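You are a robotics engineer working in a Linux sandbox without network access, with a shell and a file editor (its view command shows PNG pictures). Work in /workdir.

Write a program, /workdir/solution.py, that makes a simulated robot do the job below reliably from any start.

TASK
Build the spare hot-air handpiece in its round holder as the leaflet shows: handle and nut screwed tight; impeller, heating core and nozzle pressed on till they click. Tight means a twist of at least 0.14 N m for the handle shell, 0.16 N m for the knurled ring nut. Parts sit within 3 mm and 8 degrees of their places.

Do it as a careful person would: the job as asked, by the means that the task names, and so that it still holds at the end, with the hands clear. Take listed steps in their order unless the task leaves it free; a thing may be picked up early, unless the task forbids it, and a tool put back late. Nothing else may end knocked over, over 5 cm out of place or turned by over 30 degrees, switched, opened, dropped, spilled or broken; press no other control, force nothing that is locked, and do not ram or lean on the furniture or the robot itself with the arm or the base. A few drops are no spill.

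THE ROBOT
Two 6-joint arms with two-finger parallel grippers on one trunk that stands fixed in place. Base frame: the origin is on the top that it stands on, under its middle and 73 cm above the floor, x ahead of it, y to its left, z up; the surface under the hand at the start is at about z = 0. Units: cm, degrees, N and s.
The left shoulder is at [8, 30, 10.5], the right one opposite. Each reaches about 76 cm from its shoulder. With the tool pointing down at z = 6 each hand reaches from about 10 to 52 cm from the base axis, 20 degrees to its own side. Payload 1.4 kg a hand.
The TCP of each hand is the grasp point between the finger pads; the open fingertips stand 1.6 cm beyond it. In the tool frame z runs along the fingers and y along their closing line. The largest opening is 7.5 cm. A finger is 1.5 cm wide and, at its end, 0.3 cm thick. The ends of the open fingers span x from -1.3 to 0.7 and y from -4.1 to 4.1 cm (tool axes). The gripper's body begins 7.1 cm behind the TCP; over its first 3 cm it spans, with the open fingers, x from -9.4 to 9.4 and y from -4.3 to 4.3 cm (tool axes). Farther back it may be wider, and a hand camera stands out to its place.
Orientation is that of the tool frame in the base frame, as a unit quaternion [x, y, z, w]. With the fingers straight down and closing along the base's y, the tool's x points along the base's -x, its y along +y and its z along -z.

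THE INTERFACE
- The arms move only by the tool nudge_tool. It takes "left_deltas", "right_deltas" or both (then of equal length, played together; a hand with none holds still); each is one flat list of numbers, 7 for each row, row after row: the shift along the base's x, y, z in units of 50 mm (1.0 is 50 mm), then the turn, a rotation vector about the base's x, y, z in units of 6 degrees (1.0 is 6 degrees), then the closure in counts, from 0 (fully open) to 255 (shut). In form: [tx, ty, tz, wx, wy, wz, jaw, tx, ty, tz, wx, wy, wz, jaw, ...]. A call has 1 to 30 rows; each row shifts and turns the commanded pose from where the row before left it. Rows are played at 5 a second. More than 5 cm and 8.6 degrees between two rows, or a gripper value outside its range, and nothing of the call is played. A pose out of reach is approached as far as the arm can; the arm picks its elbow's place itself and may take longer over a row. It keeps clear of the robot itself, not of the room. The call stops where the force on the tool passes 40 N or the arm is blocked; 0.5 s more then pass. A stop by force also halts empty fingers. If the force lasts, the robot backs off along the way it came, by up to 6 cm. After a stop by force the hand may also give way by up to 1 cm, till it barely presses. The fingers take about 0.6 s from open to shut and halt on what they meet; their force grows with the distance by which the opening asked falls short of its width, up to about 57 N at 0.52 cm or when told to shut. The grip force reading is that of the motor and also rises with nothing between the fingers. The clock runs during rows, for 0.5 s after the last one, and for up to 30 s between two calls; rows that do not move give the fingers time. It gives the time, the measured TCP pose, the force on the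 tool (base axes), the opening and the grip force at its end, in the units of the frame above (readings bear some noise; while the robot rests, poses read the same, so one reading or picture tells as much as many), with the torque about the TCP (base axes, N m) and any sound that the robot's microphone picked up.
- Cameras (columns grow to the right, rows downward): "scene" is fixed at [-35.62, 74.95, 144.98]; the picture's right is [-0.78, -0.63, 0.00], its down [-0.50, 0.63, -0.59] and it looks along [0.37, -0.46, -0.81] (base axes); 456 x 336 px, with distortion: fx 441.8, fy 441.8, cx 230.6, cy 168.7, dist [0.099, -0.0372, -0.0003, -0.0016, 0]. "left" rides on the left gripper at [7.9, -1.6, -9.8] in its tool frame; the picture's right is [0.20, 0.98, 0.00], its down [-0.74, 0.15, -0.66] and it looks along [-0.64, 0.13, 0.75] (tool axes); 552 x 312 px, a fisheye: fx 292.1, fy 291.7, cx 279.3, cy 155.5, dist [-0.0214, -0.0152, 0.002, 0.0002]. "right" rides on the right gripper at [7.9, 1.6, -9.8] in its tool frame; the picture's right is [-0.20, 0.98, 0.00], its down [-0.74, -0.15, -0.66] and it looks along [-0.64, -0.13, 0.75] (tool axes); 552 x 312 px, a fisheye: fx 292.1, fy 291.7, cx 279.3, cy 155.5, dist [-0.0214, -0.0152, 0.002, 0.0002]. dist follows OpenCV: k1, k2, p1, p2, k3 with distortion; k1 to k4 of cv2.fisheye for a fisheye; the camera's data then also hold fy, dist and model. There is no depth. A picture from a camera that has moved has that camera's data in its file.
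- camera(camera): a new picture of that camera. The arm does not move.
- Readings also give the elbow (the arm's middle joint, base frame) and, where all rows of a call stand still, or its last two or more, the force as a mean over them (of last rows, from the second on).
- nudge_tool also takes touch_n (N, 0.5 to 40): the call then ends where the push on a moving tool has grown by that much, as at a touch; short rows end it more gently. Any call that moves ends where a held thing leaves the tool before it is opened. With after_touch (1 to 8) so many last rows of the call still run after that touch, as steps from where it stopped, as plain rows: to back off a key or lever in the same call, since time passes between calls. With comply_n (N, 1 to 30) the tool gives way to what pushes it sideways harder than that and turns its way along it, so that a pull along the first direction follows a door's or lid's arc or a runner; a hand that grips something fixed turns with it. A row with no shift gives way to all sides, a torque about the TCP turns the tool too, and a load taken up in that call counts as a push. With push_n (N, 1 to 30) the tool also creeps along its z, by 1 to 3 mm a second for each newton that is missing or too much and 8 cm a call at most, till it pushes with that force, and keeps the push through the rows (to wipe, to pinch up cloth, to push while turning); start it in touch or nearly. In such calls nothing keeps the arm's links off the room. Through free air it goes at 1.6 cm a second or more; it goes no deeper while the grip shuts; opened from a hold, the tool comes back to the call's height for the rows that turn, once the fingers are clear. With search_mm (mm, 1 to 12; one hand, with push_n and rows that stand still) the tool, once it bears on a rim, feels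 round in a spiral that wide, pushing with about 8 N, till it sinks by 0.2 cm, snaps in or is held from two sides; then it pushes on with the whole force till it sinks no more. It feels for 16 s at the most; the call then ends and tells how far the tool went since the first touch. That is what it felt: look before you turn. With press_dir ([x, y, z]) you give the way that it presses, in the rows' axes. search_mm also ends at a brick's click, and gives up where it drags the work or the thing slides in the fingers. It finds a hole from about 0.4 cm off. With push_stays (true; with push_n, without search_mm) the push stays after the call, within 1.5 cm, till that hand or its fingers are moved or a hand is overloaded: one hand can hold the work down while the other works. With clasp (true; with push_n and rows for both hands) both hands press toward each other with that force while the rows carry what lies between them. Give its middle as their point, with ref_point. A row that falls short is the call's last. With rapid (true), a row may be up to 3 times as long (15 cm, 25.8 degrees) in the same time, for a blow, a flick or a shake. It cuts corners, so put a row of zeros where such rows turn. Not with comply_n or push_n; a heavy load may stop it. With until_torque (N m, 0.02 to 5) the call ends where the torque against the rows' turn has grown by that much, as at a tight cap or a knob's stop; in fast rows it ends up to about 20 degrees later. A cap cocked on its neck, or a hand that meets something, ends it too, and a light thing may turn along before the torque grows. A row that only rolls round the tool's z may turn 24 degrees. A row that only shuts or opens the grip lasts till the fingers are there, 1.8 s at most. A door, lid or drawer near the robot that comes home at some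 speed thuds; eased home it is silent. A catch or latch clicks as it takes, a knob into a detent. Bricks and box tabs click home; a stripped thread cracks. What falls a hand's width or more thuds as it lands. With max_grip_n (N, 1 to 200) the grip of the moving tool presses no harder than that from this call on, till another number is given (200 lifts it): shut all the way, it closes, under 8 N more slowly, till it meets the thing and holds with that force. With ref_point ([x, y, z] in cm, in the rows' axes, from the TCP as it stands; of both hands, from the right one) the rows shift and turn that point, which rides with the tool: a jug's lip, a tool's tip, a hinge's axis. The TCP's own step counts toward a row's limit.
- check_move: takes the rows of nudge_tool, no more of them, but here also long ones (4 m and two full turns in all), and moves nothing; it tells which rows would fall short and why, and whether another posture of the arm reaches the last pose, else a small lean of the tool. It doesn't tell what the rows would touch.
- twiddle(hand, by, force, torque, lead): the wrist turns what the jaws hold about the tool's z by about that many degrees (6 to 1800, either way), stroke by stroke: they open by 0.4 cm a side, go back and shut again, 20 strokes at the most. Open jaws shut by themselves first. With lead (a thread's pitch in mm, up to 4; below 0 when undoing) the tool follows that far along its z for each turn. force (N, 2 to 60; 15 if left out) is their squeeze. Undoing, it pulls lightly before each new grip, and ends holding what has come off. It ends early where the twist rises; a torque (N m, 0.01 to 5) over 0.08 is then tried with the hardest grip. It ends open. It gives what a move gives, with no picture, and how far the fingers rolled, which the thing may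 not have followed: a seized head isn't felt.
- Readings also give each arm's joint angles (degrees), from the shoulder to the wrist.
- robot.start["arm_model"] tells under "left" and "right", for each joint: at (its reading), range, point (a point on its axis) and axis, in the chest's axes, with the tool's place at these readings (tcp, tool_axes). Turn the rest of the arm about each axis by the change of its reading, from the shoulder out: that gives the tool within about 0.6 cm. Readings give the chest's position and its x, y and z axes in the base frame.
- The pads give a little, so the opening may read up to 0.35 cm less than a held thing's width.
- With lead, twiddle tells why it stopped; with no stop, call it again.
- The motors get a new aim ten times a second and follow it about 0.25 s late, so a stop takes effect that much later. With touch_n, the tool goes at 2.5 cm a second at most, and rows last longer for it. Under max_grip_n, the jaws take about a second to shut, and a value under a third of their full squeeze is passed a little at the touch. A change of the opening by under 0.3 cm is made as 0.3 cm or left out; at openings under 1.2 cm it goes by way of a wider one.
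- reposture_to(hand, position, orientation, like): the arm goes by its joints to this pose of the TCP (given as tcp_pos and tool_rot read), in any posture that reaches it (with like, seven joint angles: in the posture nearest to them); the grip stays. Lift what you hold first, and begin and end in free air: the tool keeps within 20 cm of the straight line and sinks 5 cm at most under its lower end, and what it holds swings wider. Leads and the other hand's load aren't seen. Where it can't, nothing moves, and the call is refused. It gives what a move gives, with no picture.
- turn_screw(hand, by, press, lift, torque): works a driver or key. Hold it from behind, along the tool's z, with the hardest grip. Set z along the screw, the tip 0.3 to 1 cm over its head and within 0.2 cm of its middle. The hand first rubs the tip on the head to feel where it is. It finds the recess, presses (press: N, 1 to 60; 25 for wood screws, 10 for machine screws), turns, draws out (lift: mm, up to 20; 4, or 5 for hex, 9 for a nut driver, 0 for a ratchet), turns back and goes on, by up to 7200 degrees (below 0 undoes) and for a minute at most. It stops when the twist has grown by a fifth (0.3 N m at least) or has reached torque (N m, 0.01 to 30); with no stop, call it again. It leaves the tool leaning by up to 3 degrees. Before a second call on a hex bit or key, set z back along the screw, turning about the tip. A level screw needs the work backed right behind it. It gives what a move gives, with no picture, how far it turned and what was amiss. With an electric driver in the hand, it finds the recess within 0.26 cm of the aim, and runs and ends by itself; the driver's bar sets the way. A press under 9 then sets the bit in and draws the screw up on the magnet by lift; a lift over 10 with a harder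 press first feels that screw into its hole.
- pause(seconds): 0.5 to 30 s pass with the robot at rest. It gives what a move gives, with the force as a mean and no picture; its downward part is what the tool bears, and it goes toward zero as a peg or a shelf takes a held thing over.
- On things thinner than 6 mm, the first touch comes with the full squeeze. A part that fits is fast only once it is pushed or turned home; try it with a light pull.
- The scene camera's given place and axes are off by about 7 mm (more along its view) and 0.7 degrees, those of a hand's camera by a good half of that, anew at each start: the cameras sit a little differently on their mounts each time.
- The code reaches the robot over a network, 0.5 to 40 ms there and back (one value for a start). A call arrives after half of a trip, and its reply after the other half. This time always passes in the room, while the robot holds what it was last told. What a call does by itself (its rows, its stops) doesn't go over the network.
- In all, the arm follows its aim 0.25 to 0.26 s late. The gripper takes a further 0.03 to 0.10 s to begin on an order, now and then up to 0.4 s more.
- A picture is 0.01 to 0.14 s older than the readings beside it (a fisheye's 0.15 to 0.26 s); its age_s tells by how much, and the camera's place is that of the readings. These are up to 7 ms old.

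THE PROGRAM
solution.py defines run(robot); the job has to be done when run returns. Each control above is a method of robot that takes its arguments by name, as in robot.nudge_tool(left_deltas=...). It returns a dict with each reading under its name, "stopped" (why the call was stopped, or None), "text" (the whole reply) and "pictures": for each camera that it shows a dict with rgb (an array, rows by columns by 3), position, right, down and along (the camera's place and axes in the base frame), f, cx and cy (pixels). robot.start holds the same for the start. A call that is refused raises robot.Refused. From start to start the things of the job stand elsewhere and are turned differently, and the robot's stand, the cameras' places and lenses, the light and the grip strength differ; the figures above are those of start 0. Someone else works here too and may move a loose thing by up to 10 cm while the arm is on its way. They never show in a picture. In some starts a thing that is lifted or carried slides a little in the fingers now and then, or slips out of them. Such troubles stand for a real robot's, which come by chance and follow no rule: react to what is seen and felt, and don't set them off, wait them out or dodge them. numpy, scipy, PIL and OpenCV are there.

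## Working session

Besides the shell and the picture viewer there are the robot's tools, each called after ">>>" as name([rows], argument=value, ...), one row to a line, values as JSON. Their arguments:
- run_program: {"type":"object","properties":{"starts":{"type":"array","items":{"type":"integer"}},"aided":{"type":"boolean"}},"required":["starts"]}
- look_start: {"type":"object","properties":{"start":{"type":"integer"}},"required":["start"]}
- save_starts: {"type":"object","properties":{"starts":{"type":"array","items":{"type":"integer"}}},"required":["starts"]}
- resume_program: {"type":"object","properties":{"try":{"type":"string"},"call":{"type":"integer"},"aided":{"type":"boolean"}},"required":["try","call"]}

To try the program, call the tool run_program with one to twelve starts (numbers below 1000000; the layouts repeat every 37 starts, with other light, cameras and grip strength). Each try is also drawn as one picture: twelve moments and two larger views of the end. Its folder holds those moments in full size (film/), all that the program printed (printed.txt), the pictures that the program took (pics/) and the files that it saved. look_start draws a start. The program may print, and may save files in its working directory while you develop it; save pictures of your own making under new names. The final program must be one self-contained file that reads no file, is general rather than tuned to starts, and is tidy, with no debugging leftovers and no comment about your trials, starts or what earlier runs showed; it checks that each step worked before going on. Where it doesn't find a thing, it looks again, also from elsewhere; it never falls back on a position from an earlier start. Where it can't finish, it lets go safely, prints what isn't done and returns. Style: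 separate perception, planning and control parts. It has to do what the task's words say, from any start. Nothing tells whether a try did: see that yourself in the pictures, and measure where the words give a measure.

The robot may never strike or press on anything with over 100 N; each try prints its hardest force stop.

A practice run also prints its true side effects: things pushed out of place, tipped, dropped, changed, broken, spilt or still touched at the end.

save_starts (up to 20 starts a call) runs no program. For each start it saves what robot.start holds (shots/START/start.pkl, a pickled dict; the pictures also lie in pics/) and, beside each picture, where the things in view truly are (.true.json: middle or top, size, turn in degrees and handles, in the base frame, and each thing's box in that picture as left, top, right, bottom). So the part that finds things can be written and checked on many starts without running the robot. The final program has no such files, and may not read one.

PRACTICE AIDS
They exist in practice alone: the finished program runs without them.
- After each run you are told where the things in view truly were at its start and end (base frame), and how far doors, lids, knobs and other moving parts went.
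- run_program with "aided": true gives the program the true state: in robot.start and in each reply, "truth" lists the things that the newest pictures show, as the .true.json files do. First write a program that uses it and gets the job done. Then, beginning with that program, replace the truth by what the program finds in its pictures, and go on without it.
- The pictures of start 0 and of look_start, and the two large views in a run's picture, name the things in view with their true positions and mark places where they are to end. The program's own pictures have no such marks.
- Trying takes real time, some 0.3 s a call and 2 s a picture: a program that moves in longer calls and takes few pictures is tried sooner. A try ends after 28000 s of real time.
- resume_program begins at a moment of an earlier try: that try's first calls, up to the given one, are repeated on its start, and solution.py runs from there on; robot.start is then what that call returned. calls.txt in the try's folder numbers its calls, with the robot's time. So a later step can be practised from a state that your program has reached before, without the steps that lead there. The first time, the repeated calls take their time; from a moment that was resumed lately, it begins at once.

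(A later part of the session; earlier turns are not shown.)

```bash
cd /workdir && cat src/f_job.py
```

```text
class Scout:
    """Moves the arms through free air, and keeps the world up to date from their pictures."""

    def __init__(self, robot):
        self.rig, self.world = Rig(robot), World()
        self.arms, self.furniture = self.rig.arms, ROBOT_BLOCKS
        self.missing = {}  # the parts that are lost from sight, each with the place where it was last, if there is one

    def note(self, *words): pass  #DEV

    def room_round(self, arm):
        """The function that gives the room round an arm, and round its load, in any postures."""
        other = self.rig.other(arm)
        spheres = arm_spheres(other.calibration, other.q)
        load = None if arm.held is None else to_world(inverse(arm.grip), arm.held.shape.skin())
        return lambda q: room_for(self.world, arm.calibration, q, arm.gap, spheres, load)

    def travel(self, arm, goals):
        """Takes the arm to the first of these postures to which there is a free route. Gives its number."""
        barred = []
        for number, goal in enumerate(np.atleast_2d(goals)[:4]):
            for _ in range(4):
                corners = plan_route(self.room_round(arm), arm.calibration, arm.q, goal, barred)
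                if corners is None:
                    break
                barred.append(arm.follow(corners))
                if barred[-1] is None:
                    return number
        raise NoWay(f"there is no free way for the {arm.side} arm")

    def park(self, arm, clear_of=None):
        """Takes an arm out of the way, also of a posture that the other arm is going to have."""
        goals = parking(arm.calibration)
        room = self.room_round(arm)(goals)
        if clear_of is not None:
            spheres = arm_spheres(self.rig.other(arm).calibration, clear_of)
            room = np.minimum(room, arms_apart(arm_spheres(arm.calibration, goals), spheres) - 3)
        goals = goals[np.argsort(-np.minimum(room, 3), kind="stable")]
        if np.abs(arm.q - goals[0]).max() > 3 * DEG:
            self.travel(arm, goals)

    def look_round(self):
        """Pictures of the whole bench."""
        pictures = []
        for arm in self.arms.values():
            self.park(self.rig.other(arm))
            postures = sweep(arm.side)
            for posture in postures[self.room_round(arm)(postures) > 1.5]:
                with contextlib.suppress(Setback):
                    self.travel(arm, posture)
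                    pictures.append(self.rig.picture(arm))
        return pictures

    def look_at(self, target, ranges, count):
        """Pictures of a place from different sides."""
        pictures = []
        for arm in sorted(self.arms.values(), key=lambda arm: np.linalg.norm(arm.chain.base - target)):
            with contextlib.suppress(Setback):
                while len(pictures) < count:
                    other = self.rig.other(arm)
                    self.park(other)
                    self.travel(arm, plan_view(self.world, arm.calibration, arm.q, arm.gap, rings(target, 1.5, (-1.5, 1.5)),
                                               arm_spheres(other.calibration, other.q), ranges,
                                               [target - picture.eye for picture in pictures]))
                    pictures.append(self.rig.picture(arm))
        return pictures

    def watch(self, arm, tools, step, height):
        """Brings the other hand's camera, if it can, to where it sees the step's part at this height from the side."""
        watcher, shape = self.rig.other(arm), SHAPES[step.name]
        spheres = np.vstack([arm_spheres(arm.calibration, arm.calibration.solve(tool)) for tool in tools])
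        points = rings(self.world.built["holder"].at(height), width_of(step.name) / 2, np.r_[-1.2, np.linspace(0, min(shape.height, 5), 3)])
        postures = plan_view(self.world, watcher.calibration, watcher.q, watcher.gap, points, spheres, FROM_THE_SIDE,
                             [np.cross(EZ, tools[0][:3, 1])], [(tools[0], arm.gap, arm.side)])
        with contextlib.suppress(NoWay):
            self.travel(watcher, postures)

    def survey(self):
        """Looks the bench over, calibrates the arms on what they see, and finds the holder and the parts."""
        self.world.fixtures = ROBOT_BLOCKS + keep_out(0, 90, 13.5, 34)
        for arm in self.arms.values():
            arm.slide(raised(arm.calibration, arm.tool), 3)
        pictures = self.look_round()
        calibrate_roughly(pictures)
        calibrate_on_landmarks(pictures, *BENCH)
        found = find_parts(pictures, list(SHAPES), [], ROBOT_BLOCKS, *BENCH)
        adjust(pictures, list(found.values()), widths=(2, 1.5, 1, 1), calibrate=True, play=1.5)
        if "holder" not in found:
            raise Setback("the holder was not found")
        holder = self.world.built["holder"] = found.pop("holder")
        self.furniture = ROBOT_BLOCKS + find_leaflets(pictures, holder) + find_trays(Chart(pictures, *self.workplace))
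        self.world.loose = {name: body for name, body in found.items() if is_outside(body, self.furniture)}
        self.missing = {step.name: None for step in STEPS if step.name not in self.world.loose}
        self.world.fixtures = self.furniture + neighbours(self.world)
        self.note("survey", pictures)  #DEV

    @property
    def workplace(self):
        """The corners of the piece of the bench on which the parts can be."""
        return np.c_[BENCH[:, 0], self.world.built["holder"].foot[1] + np.array([-47, 50])]

    def review(self, pictures):
        """Checks the loose parts that new pictures show well. Those that are not where they were become missing."""
        for body in list(self.world.loose.values()):
            views = [view for view in best_views(pictures, body, 4) if np.linalg.norm(view.eye - body.middle) < 38]
            if views and follow_part(views, body, [other for other in self.world.bodies if other is not body])[1] < 0.2:
                self.note("gone", body, views)  #DEV
                self.lose(body.name, body.middle)

    def lose(self, name, place):
        self.world.loose.pop(name, None)
        self.missing[name] = place

    def search(self, pictures, low, high):
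        """Searches a piece of the bench for all missing parts."""
        adjust(pictures, [], self.world.bodies, (3, 2, 1.5), play=1.5)
        self.review(pictures)
        for name, body in find_parts(pictures, list(self.missing), self.world.bodies, self.furniture, low, high).items():
            self.world.loose[name] = body
            del self.missing[name]
            self.note("found", body, pictures)  #DEV
        self.world.fixtures = self.furniture + neighbours(self.world)

    def look_for(self, name):
        """Looks for a missing part round the place where it was last, and then all over the bench."""
        place = self.missing[name]
        if place is not None:
            self.missing[name], place, shape = None, place * (1, 1, 0), SHAPES[name]
            self.world.fixtures.append(Block(make_pose(place), (11, 11, max(shape.height, 2 * shape.radius))))
            pictures = self.look_at(place, FROM_ABOVE, 3)
            self.world.fixtures.pop()
            if pictures:
                self.search(pictures, place[:2] - 17, place[:2] + 17)
        if name in self.missing:
            self.search(self.look_round(), *self.workplace)


GRIP_FORCE = {"drum": 35, "motor": 25, "damper": 15, "impeller": 25, "handle": 40, "sleeve": 15, "trim": 20, "core": 30,
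              "mica": 15, "barrel": 25, "insulator": 15, "nut": 25, "guard": 20, "nozzle": 30}
# The pads slip before a thread is harmed under the screwing grip. The last turn is slow, with a firmer one.
SCREWING_GRIP, TIGHTENING_GRIP, TIGHT_TORQUE, PRESSING_GRIP, HARDEST_PRESS = 25, 40, 0.25, 50, 32
# Where to try next, as twists from the place seen, when a part lands on a rim.
PECKS = [np.r_[radius * heading(bearing * DEG), 0, 0, spin * DEG] for radius, bearing, spin in (
    (0, 0, 0), (0, 0, 0), (0.1, 0, 4), (0.1, 120, -4), (0.1, 240, 0), (0.18, 60, 8), (0.18, 180, -8), (0.18, 300, 0))]
HEIGHT_TOLERANCE, ATTEMPTS = 0.2, 9


class Worker(Scout):
    """What the hands do with one part: take it, set it down, slide it on, press it, screw it."""

    intent = None  # the arm that was last sent to work somewhere, and its tool pose there

    def approach(self, arm, tool, gap, distance=BACK_OFF):
        """Brings the open hand to stand off from a grip, and takes a picture from there."""
        goal, self.intent = arm.calibration.solve(backed_off(tool, distance)), (arm.side, tool)
        self.park(self.rig.other(arm), goal)
        self.travel(arm, goal)
        arm.open_to(gap)
        return self.rig.picture(arm)

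    def close_in(self, arm, tool):
        """Slides the open fingers round a part."""
        arm.engaged = True
        arm.slide(backed_off(tool, 1.8), touch_n=10)
        arm.settle(backed_off(tool, 1.6), 0.15)
        arm.tare()
        arm.slide(backed_off(tool, 0.3), 0.5, touch_n=10)
        arm.settle(tool, 0.06)
        if np.linalg.norm(twist_between(arm.tool, tool)[:3]) > 0.35:
            raise Setback(f"the {arm.side} hand's fingers met something")

    def pinch(self, arm, name, force):
        arm.shut(force)
        if not -0.45 < arm.gap - width_of(name) < 0.2:
            raise Setback(f"the fingers did not close on the {name}")

    def hold(self, arm, body, pose):
        """Notes that the hand holds a body, which the pads have centred from this pose in tool axes."""
        centred = make_pose(pose[:3, 3] * (1, 0, 1), swing(pose[:3, 2], unit(pose[:3, 2] * (1, 0, 1))) @ pose[:3, :3])
        arm.held, arm.grip = body, inverse(centred)

    def take(self, name, plan):
        """Takes a loose part from the bench, if it is still where the plan has it."""
        arm, planned = self.arms[plan.side], self.world.loose[name]
        picture = self.approach(arm, skewed(planned.pose @ plan.grip, plan.skew), plan.gap)
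        body, worth = follow_part([picture], planned, [other for other in self.world.bodies if other is not planned])
        self.note("take", name, picture, body, twist_between(planned.pose, body.pose), worth)  #DEV
        if not worth > 0.25 or name == "drum" and stub_doubts([picture], body, body.pose[None]) > STUB_HIDDEN:
            self.lose(name, planned.middle)
        self.review([picture])
        if any(place is not None for place in self.missing.values()):
            raise Moved("a part is not where it was")
        self.world.loose[name] = body
        if np.linalg.norm(body.middle - planned.middle) > 0.7:
            raise Moved(f"the {name} has shifted")
        seen = arm.tool @ inverse(picture.tool) @ body.pose
        try:
            self.close_in(arm, skewed(seen @ plan.grip, plan.skew))
            self.pinch(arm, name, GRIP_FORCE[name])
        except Setback:
            self.lose(name, body.middle)
            raise
        self.hold(arm, self.world.loose.pop(name), inverse(skewed(arm.tool, -plan.skew)) @ seen)
        self.note("gripped", arm.gap, width_of(name), twist_between(seen @ plan.grip, arm.tool))  #DEV
        arm.slide(shifted(arm.tool, 3.5 * EZ), 1.0)
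        return arm

    def let_go(self, arm, name, distance=BACK_OFF, room=RELEASE_ROOM):
        self.withdraw(arm, open_gap(name, room), distance)

    def withdraw(self, arm, gap, distance):
        arm.held, arm.engaged = None, False
        arm.open_to(gap)
        reachable = [tool for share in (1, 0.7, 0.4) for tool in [backed_off(arm.tool, share * distance)]
                     if arm.chain.room(arm.calibration.solve(tool)) > DEG]
        arm.slide(reachable[0] if reachable else shifted(arm.tool, EZ), 1.0)

    def set_down(self, arm, tools):
        """Sets the held part down on the bench, with the first of these tool poses that can be reached."""
        part, postures = arm.held, arm.calibration.solve(shifted(tools, 3.5 * EZ))
        self.intent = arm.side, tools[0]
        self.park(self.rig.other(arm), postures[0])
        tool = tools[self.travel(arm, postures)]
        self.find_load(arm, [self.rig.picture(arm)], [])
        tool = shifted(tool, (0.1 - lowest_point(part.name, tool @ inverse(arm.grip))[2]) * EZ)
        arm.slide(shifted(tool, 0.6 * EZ), 0.8, touch_n=10)
        arm.settle(tool, 0.1)
        part.pose = settled(part.name, arm.load)
        self.world.loose[part.name] = on_bench(part, 0.45)
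        self.let_go(arm, part.name, room=FINGER_ROOM)

    def find_load(self, arm, pictures, stack):
        """Finds how the held part sits in the hand, whose own picture is the first, and fits the stack with it."""
        own, part = pictures[0], arm.held
        part.pose = own.tool @ inverse(arm.grip)
        find_in_hand(pictures, part, own.tool, stack)
        if part.name == "drum":
            find_stub(pictures, part, stack)
        part.expect([0.15, 0.03, 0.15], [0.7 * DEG, 3 * DEG, 0.7 * DEG], 2 * DEG if part.name == "drum" else 1e-3,
                    own.tool[:3, :3], own.tool[:3, 3], own)
        adjust(pictures, [part] + stack, [self.world.built["holder"], *self.world.loose.values()], (2, 1.5, 1, 1), play=2)
        self.note("slid", twist_between(inverse(arm.grip), inverse(own.tool) @ part.pose))  #DEV
        arm.grip = inverse(part.pose) @ own.tool

    def measure(self, arm, step):
        """Finds the held part and the stack in both cameras. Gives the guide's pose as the arm's readings would have it."""
        pictures = [self.rig.picture(arm), self.rig.picture(self.rig.other(arm))]
        holder, *stack = self.world.built.values()
        arm.held.pose = arm.load
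        for picture in pictures:
            register(picture, [holder] + stack, [arm.held])
        self.find_load(arm, pictures, stack)
        self.note("measure", step.name, pictures, arm.held, self.world.built[step.guide])  #DEV
        return arm.tool @ inverse(pictures[0].tool) @ self.world.built[step.guide].pose

    def aim(self, arm, step, guide, height):
        """The tool pose that has the held part's foot at this height on the guide's axis."""
        now = arm.load
        rotation = guide[:3, :3] if step.name == "drum" else swing(now[:3, 2], guide[:3, 2]) @ now[:3, :3]
        return make_pose(guide[:3, 3] + guide[:3, 2] * (height - guide[2, 3]) / guide[2, 2], rotation) @ arm.grip

    def hover(self, arm, step, guide, height, tolerance):
        arm.settle(self.aim(arm, step, guide, height), tolerance, inverse(arm.grip)[:3, 3])

    def bring(self, arm, step, plan):
        """Carries the held part over the stack and lines it up just above its mouth. Gives the height to let it go at."""
        above = self.world.top + HOVER
        tools = [shifted(plan.goal, (h - step.rest) * EZ) @ arm.grip for h in (step.mouth + 0.4, above, step.rest)]
        self.intent = arm.side, tools[2]
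        self.park(self.rig.other(arm), arm.calibration.solve(tools[1]))
        self.travel(arm, arm.calibration.solve(tools[1]))
        self.watch(arm, tools + [backed_off(tools[2], BACK_OFF)], step, step.mouth + 0.4)
        guide = self.measure(arm, step)
        early = self.release_height(arm, step, plan.early)
        self.hover(arm, step, guide, above - 0.2, 0.1)
        arm.slide(self.aim(arm, step, guide, step.mouth + 0.6), 0.6, touch_n=8)
        self.hover(arm, step, guide, step.mouth + 0.4, 0.06)
        return early

    def release_height(self, arm, step, planned):
        tool = self.aim(arm, step, self.world.built[step.guide].pose, step.rest)
        early = release_height(self.world, arm.calibration, step, tool, planned)
        if early is None:
            raise Setback(f"the {step.name} sits too badly in the hand")
        return early

    def descend(self, arm, step, guide, goal):
        """Lowers the held part along the guide until it is at the goal or meets resistance."""
        arm.tare()
        for _ in range(30):
            height = arm.load[2, 3]
            entering = not is_deep(step, height)
            if height < goal + 0.05 or arm.push > (1.5 if height < step.rest + 0.2 else 2.5 if entering else 5):
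                break
            stride = 0.5 if entering or arm.push > 1.5 else 1.5
            if arm.slide(self.aim(arm, step, guide, max(height - stride, goal - 0.15)), 0.5, rests=1)["stopped"]:
                break
        self.note("   down", arm.load[2, 3], to_local(guide, arm.load[:3, 3])[:2] * 10, arm.push, arm.force)  #DEV
        arm.relax()

    def lower(self, arm, step, early):
        """Slides the held part home; where it lands on an edge, lifts it, looks again and tries a little to the side.

        A part that jams twice deep on its guide is left there: it comes free when the fingers no longer cock it.
        """
        height, jams = min(step.mouth, arm.load[2, 3]), 0
        for peck in PECKS:
            guide = nudged(self.measure(arm, step), peck)
            self.hover(arm, step, guide, height + 0.25, 0.04)
            self.descend(arm, step, guide, step.rest + (early or -0.3))
            height = arm.load[2, 3]
            jams += is_deep(step, height)
            if height < step.rest + early + 0.25 or jams == 2:
                return
            self.hover(arm, step, guide, height + 0.4, 0.1)
        raise Setback(f"the {step.name} does not slide home")

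    def regrip(self, arm, body, grip, distance):
        """Puts the open fingers round a part on the stack. Gives its pose as the arm's readings would have it."""
        picture = self.approach(arm, body.pose @ grip, open_gap(body.name, 0.55), distance)
        holder, *stack = self.world.built.values()
        register(picture, [holder] + stack)
        adjust([picture], stack, [holder], (2, 1.5, 1), play=2)
        self.note("take", body.name, picture, body, np.zeros(6), 0.0)  #DEV
        axis = EZ if angle_between(body.axis, EZ) < COCKED else body.axis
        seen = arm.tool @ inverse(picture.tool) @ make_pose(body.foot, swing(body.axis, axis) @ body.pose[:3, :3])
        self.close_in(arm, seen @ grip)
        return seen

    def reach_for(self, step):
        """Puts the open fingers round the step's part on the stack, with a stiff arm. Gives the arm and the part's pose."""
        body = self.world.built[step.name]
        cost, side, grip = plan_press(self.world, self.rig.calibrations, body)
        self.note("PRESS", cost, side, (body.pose @ grip)[:3, 2])  #DEV
        if not np.isfinite(cost):
            raise Setback(f"no hand can reach the {step.name} on the stack")
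        return self.arms[side], self.regrip(self.arms[side], body, grip, 3.5)

    def press(self, arm, step):
        """Presses the part between the fingers straight down, harder and harder. Tells whether it clicked."""
        self.pinch(arm, step.name, PRESSING_GRIP)
        arm.tare()
        start = arm.tool
        for _ in range(HARDEST_PRESS // 3):
            sunk = start[2, 3] - arm.tool[2, 3]
            if self.rig.clicked or sunk > step.rest - step.seat + 1.5:
                break
            drift = arm.calibration.solve(shifted(start, -sunk * EZ)) - arm.calibration.solve(arm.tool)
            if arm.play([arm.motors + 0.7 * drift] * 2, rests=2, lead=arm.lead + arm.lead_for(3))["stopped"]:
                break
            self.note("   press", twist_between(start, arm.tool), arm.push, arm.force)  #DEV
        arm.relax()
        return self.rig.clicked

    def stroke(self, arm, name, centre, angle, pace, force):
        """Grips a part and turns it clockwise, pressing lightly. Gives why that stopped, if it did, and the last twist."""
        self.pinch(arm, name, force)
        arm.tare()
        reply = arm.circle(centre, -angle, pace, rests=2, lead=arm.lead + arm.lead_for(2), until_torque=TIGHT_TORQUE)
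        twist = arm.torque[2]
        self.note("   stroke", arm.torque, arm.force, arm.gap, arm.tool[2, 3], force)  #DEV
        arm.relax()
        return reply["stopped"] or "", twist

    def screw(self, step):
        """Turns a part clockwise, stroke by stroke, until a slow stroke is stopped by the twist. Gives the arm."""
        body = self.world.built[step.name]
        cost, side, grips = plan_strokes(self.world, self.rig.calibrations, body)
        self.note("STROKES", cost, side, len(grips), (body.pose @ grips[0])[:3, 2])  #DEV
        if not np.isfinite(cost):
            raise Setback(f"no hand can turn the {step.name}")
        arm, span, turned, snug = self.arms[side], (len(grips) - 1) * 15 * DEG, 0, False
        seen = self.regrip(arm, body, grips[0], BACK_OFF)
        while turned < 4.5 * 2 * np.pi:
            start = shifted(seen, -np.clip(seen[2, 3] - step.seat, 0, min(0.03 * turned, 0.3)) * EZ) @ grips[0]
            arm.circle(seen[:3, 3], wrap(azimuth(start[:3, 1]) - azimuth(arm.tool[:3, 1])))
            arm.settle(start, 0.1)
            angle, pace, force = (28 * DEG, DEG, TIGHTENING_GRIP) if snug else (span, 7 * DEG, SCREWING_GRIP)
            stop, twist = self.stroke(arm, step.name, seen[:3, 3], angle, pace, force)
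            if snug and "torque" in stop:
                self.let_go(arm, step.name)
                return arm
            arm.open_to(open_gap(step.name, 0.55))
            turned, snug = turned + angle, bool(stop) or twist > TIGHT_TORQUE / 2
        raise Setback(f"the {step.name} does not come tight")


class Job(Worker):
    """The steps of the leaflet in their order, each one checked, and tried in other ways until it has worked."""

    def __init__(self, robot):
        super().__init__(robot)
        self.done = []

    def run(self):
        try:
            self.survey()
            for step in STEPS:
                self.do(step)
                self.done.append(step.name)
                self.note("done", step)  #DEV
        except TROUBLES as setback:
            print(f"Stopped, as {setback}. Not done:", ", ".join(step.name for step in STEPS[len(self.done):]))
        for arm in self.arms.values():
            with contextlib.suppress(*TROUBLES):
                self.free_hand(arm)
            with contextlib.suppress(*TROUBLES):
                self.park(arm)

    def do(self, step):
        self.rig.clicked, self.world.mishaps = False, []
        for attempt in range(ATTEMPTS):
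            try:
                if attempt:
                    self.recover()
                if step.name == "handle" and step.name not in self.world.built:
                    self.make_room(step)
                if step.name not in self.world.built:
                    self.put_on(step)
                return self.finish(step)
            except TROUBLES as setback:
                print(f"Trying again, as {setback}.")
                if self.intent is not None and not isinstance(setback, Moved):
                    self.world.mishaps.append(self.intent)
                self.intent = None
                self.note("SETBACK", setback)  #DEV
        raise Setback(f"the {step.name} could not be fitted")

    def free_hand(self, arm):
        """Sets down what a hand holds, or leaves it on its guide, or opens the hand and takes it back from what it has met."""
        if arm.held is not None:
            name, place, step = arm.held.name, arm.load[:3, 3], STEPS[len(self.done)]
            over_stack = name == step.name and np.linalg.norm((place - self.world.built["holder"].foot)[:2]) < 1.5
            if over_stack and (arm.slipped or is_deep(step, place[2])):
                self.world.build(step, step.rest)
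                return self.let_go(arm, name)
            if not arm.slipped:
                arm.slide(shifted(arm.tool, over_stack * max(self.world.top + HOVER - place[2], 0) * EZ), 0.6)
                poses = plan_set_down(self.world, arm.calibration, name, arm.grip)
                if len(poses) == 0:
                    raise Setback(f"there is no place for the {name}")
                return self.set_down(arm, poses[:4] @ arm.grip)
            arm.held = None
            self.lose(name, place)
        if arm.engaged:
            self.withdraw(arm, arm.opening, 3.5)

    def recover(self):
        """Frees the hands after a setback, and finds out where the parts are."""
        for arm in self.arms.values():
            self.free_hand(arm)
        for name in [name for name, place in self.missing.items() if place is not None]:
            if name in self.missing:
                self.look_for(name)

    def shift_aside(self, name):
        plan = Transfers(self.world, self.rig.calibrations, name).aside()
        self.note("ASIDE", name, plan.cost)  #DEV
        if np.isfinite(plan.cost):
            self.set_down(self.take(name, plan), (plan.goal @ plan.grip)[None])

    def make_room(self, step):
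        """Moves those parts away from the holder that no hand could take once the stack has grown."""
        for later in STEPS[STEPS.index(step) + 1:]:
            body = self.world.loose.get(later.name)
            if body is not None and np.linalg.norm(body.middle - self.world.built["holder"].foot) < 13:
                if Transfers(world_at(self.world, later), self.rig.calibrations, later.name).to_stack(later).cost > 2 * RELAY_COST + 4:
                    self.shift_aside(later.name)

    def put_on(self, step):
        """Takes the step's part, by way of the bench if it needs another grip, and slides it on its guide."""
        if step.name in self.missing:
            self.look_for(step.name)
        if step.name in self.missing:  # nowhere on the bench, so the stack is the place to look
            del self.missing[step.name]
            self.world.build(step, step.rest)
            return
        for _ in range(4):
            plan = Transfers(self.world, self.rig.calibrations, step.name).to_stack(step)
            self.note("PLAN", step.name, plan)  #DEV
            if not np.isfinite(plan.cost):
                self.clear_round(step.name)
            elif plan.early is None:
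                self.set_down(self.take(step.name, plan), (plan.goal @ plan.grip)[None])
            else:
                arm = self.take(step.name, plan)
                return self.slide_on(arm, step, self.bring(arm, step, plan))
        raise Setback(f"there is no way to bring the {step.name} to the stack")

    def clear_round(self, name):
        """Moves a part that is hemmed in, or else one of its nearest neighbours."""
        place = self.world.loose[name].middle
        for body in sorted(self.world.loose.values(), key=lambda body: body.distance(place))[:3]:
            self.shift_aside(body.name)
            if self.world.loose[body.name] is not body:
                return
        self.lose(name, place)
        raise Setback(f"no hand can take the {name} where it is seen")

    def slide_on(self, arm, step, early):
        """Lowers the held part to its rest, presses it home if this grip allows, and lets go."""
        for _ in range(3):
            self.lower(arm, step, early)
            if step.finish != "click" or early or stays_put(step) and press_cost(arm.calibration, arm.tool) > REGRIP_COST + 1:
                break
            if self.press(arm, step) or stays_put(step):
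                break
            arm.slide(shifted(arm.tool, (step.mouth + 0.6 - arm.load[2, 3]) * EZ), 0.6)
        else:
            raise Setback(f"the {step.name} did not click")
        self.world.build(step, step.seat if self.rig.clicked else step.rest)
        self.let_go(arm, step.name)

    def height_on_stack(self, step, expected):
        """How high the step's part sits. If the cameras do not confirm what is expected, one looks from elsewhere."""
        pictures = [self.rig.picture(arm) for arm in self.arms.values()]
        for again in (False, True):
            part = self.world.build(step, expected)
            if again:
                pictures = self.look_at(part.middle, FROM_THE_SIDE, 3) or pictures
            worth = find_on_stack(pictures, part, [body for body in self.world.built.values() if body is not part],
                                  np.arange(step.seat - 0.3, step.mouth + 0.3, 0.05), np.array([7, 13, 20] * again) * DEG)
            self.note("HEIGHT", step.name, pictures, part, expected, worth)  #DEV
            height = part.foot[2] + part.shape.radius * max(angle_between(part.axis, EZ) - COCKED, 0)
            if worth > 0.33 and abs(height - expected) < HEIGHT_TOLERANCE:
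                return self.world.build(step, expected).foot[2]
        if not worth > 0.22:
            self.lose(step.name, self.world.built.pop(step.name).middle)
            raise Setback(f"the {step.name} is not on the stack")
        return height

    def finish(self, step):
        """Checks that the part has come to its rest, then presses or screws it home, and checks that too."""
        clicked = step.finish == "click" and self.rig.clicked
        if self.height_on_stack(step, step.seat if clicked else step.rest) > step.rest + HEIGHT_TOLERANCE and not clicked:
            arm, seen = self.reach_for(step)
            self.pinch(arm, step.name, GRIP_FORCE[step.name])
            self.hold(arm, self.world.built.pop(step.name), inverse(arm.tool) @ seen)
            self.watch(arm, [arm.tool, self.aim(arm, step, self.world.built[step.guide].pose, step.rest)], step, seen[2, 3])
            self.slide_on(arm, step, self.release_height(arm, step, 0))
            raise Setback(f"the {step.name} had stuck")
        if step.finish == "click" and not clicked:
            arm, _ = self.reach_for(step)
            clicked = self.press(arm, step)
            self.let_go(arm, step.name, 3.5)
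            if not clicked:
                raise Setback(f"the {step.name} did not click")
        elif step.finish == "screw":
            arm = self.screw(step)
            self.watch(arm, [arm.tool], step, step.seat)
            if self.height_on_stack(step, step.seat) > step.seat + HEIGHT_TOLERANCE:
                raise Setback(f"the {step.name} is not home")
        self.world.build(step, step.seat)


def run(robot):
    Job(robot).run()
```

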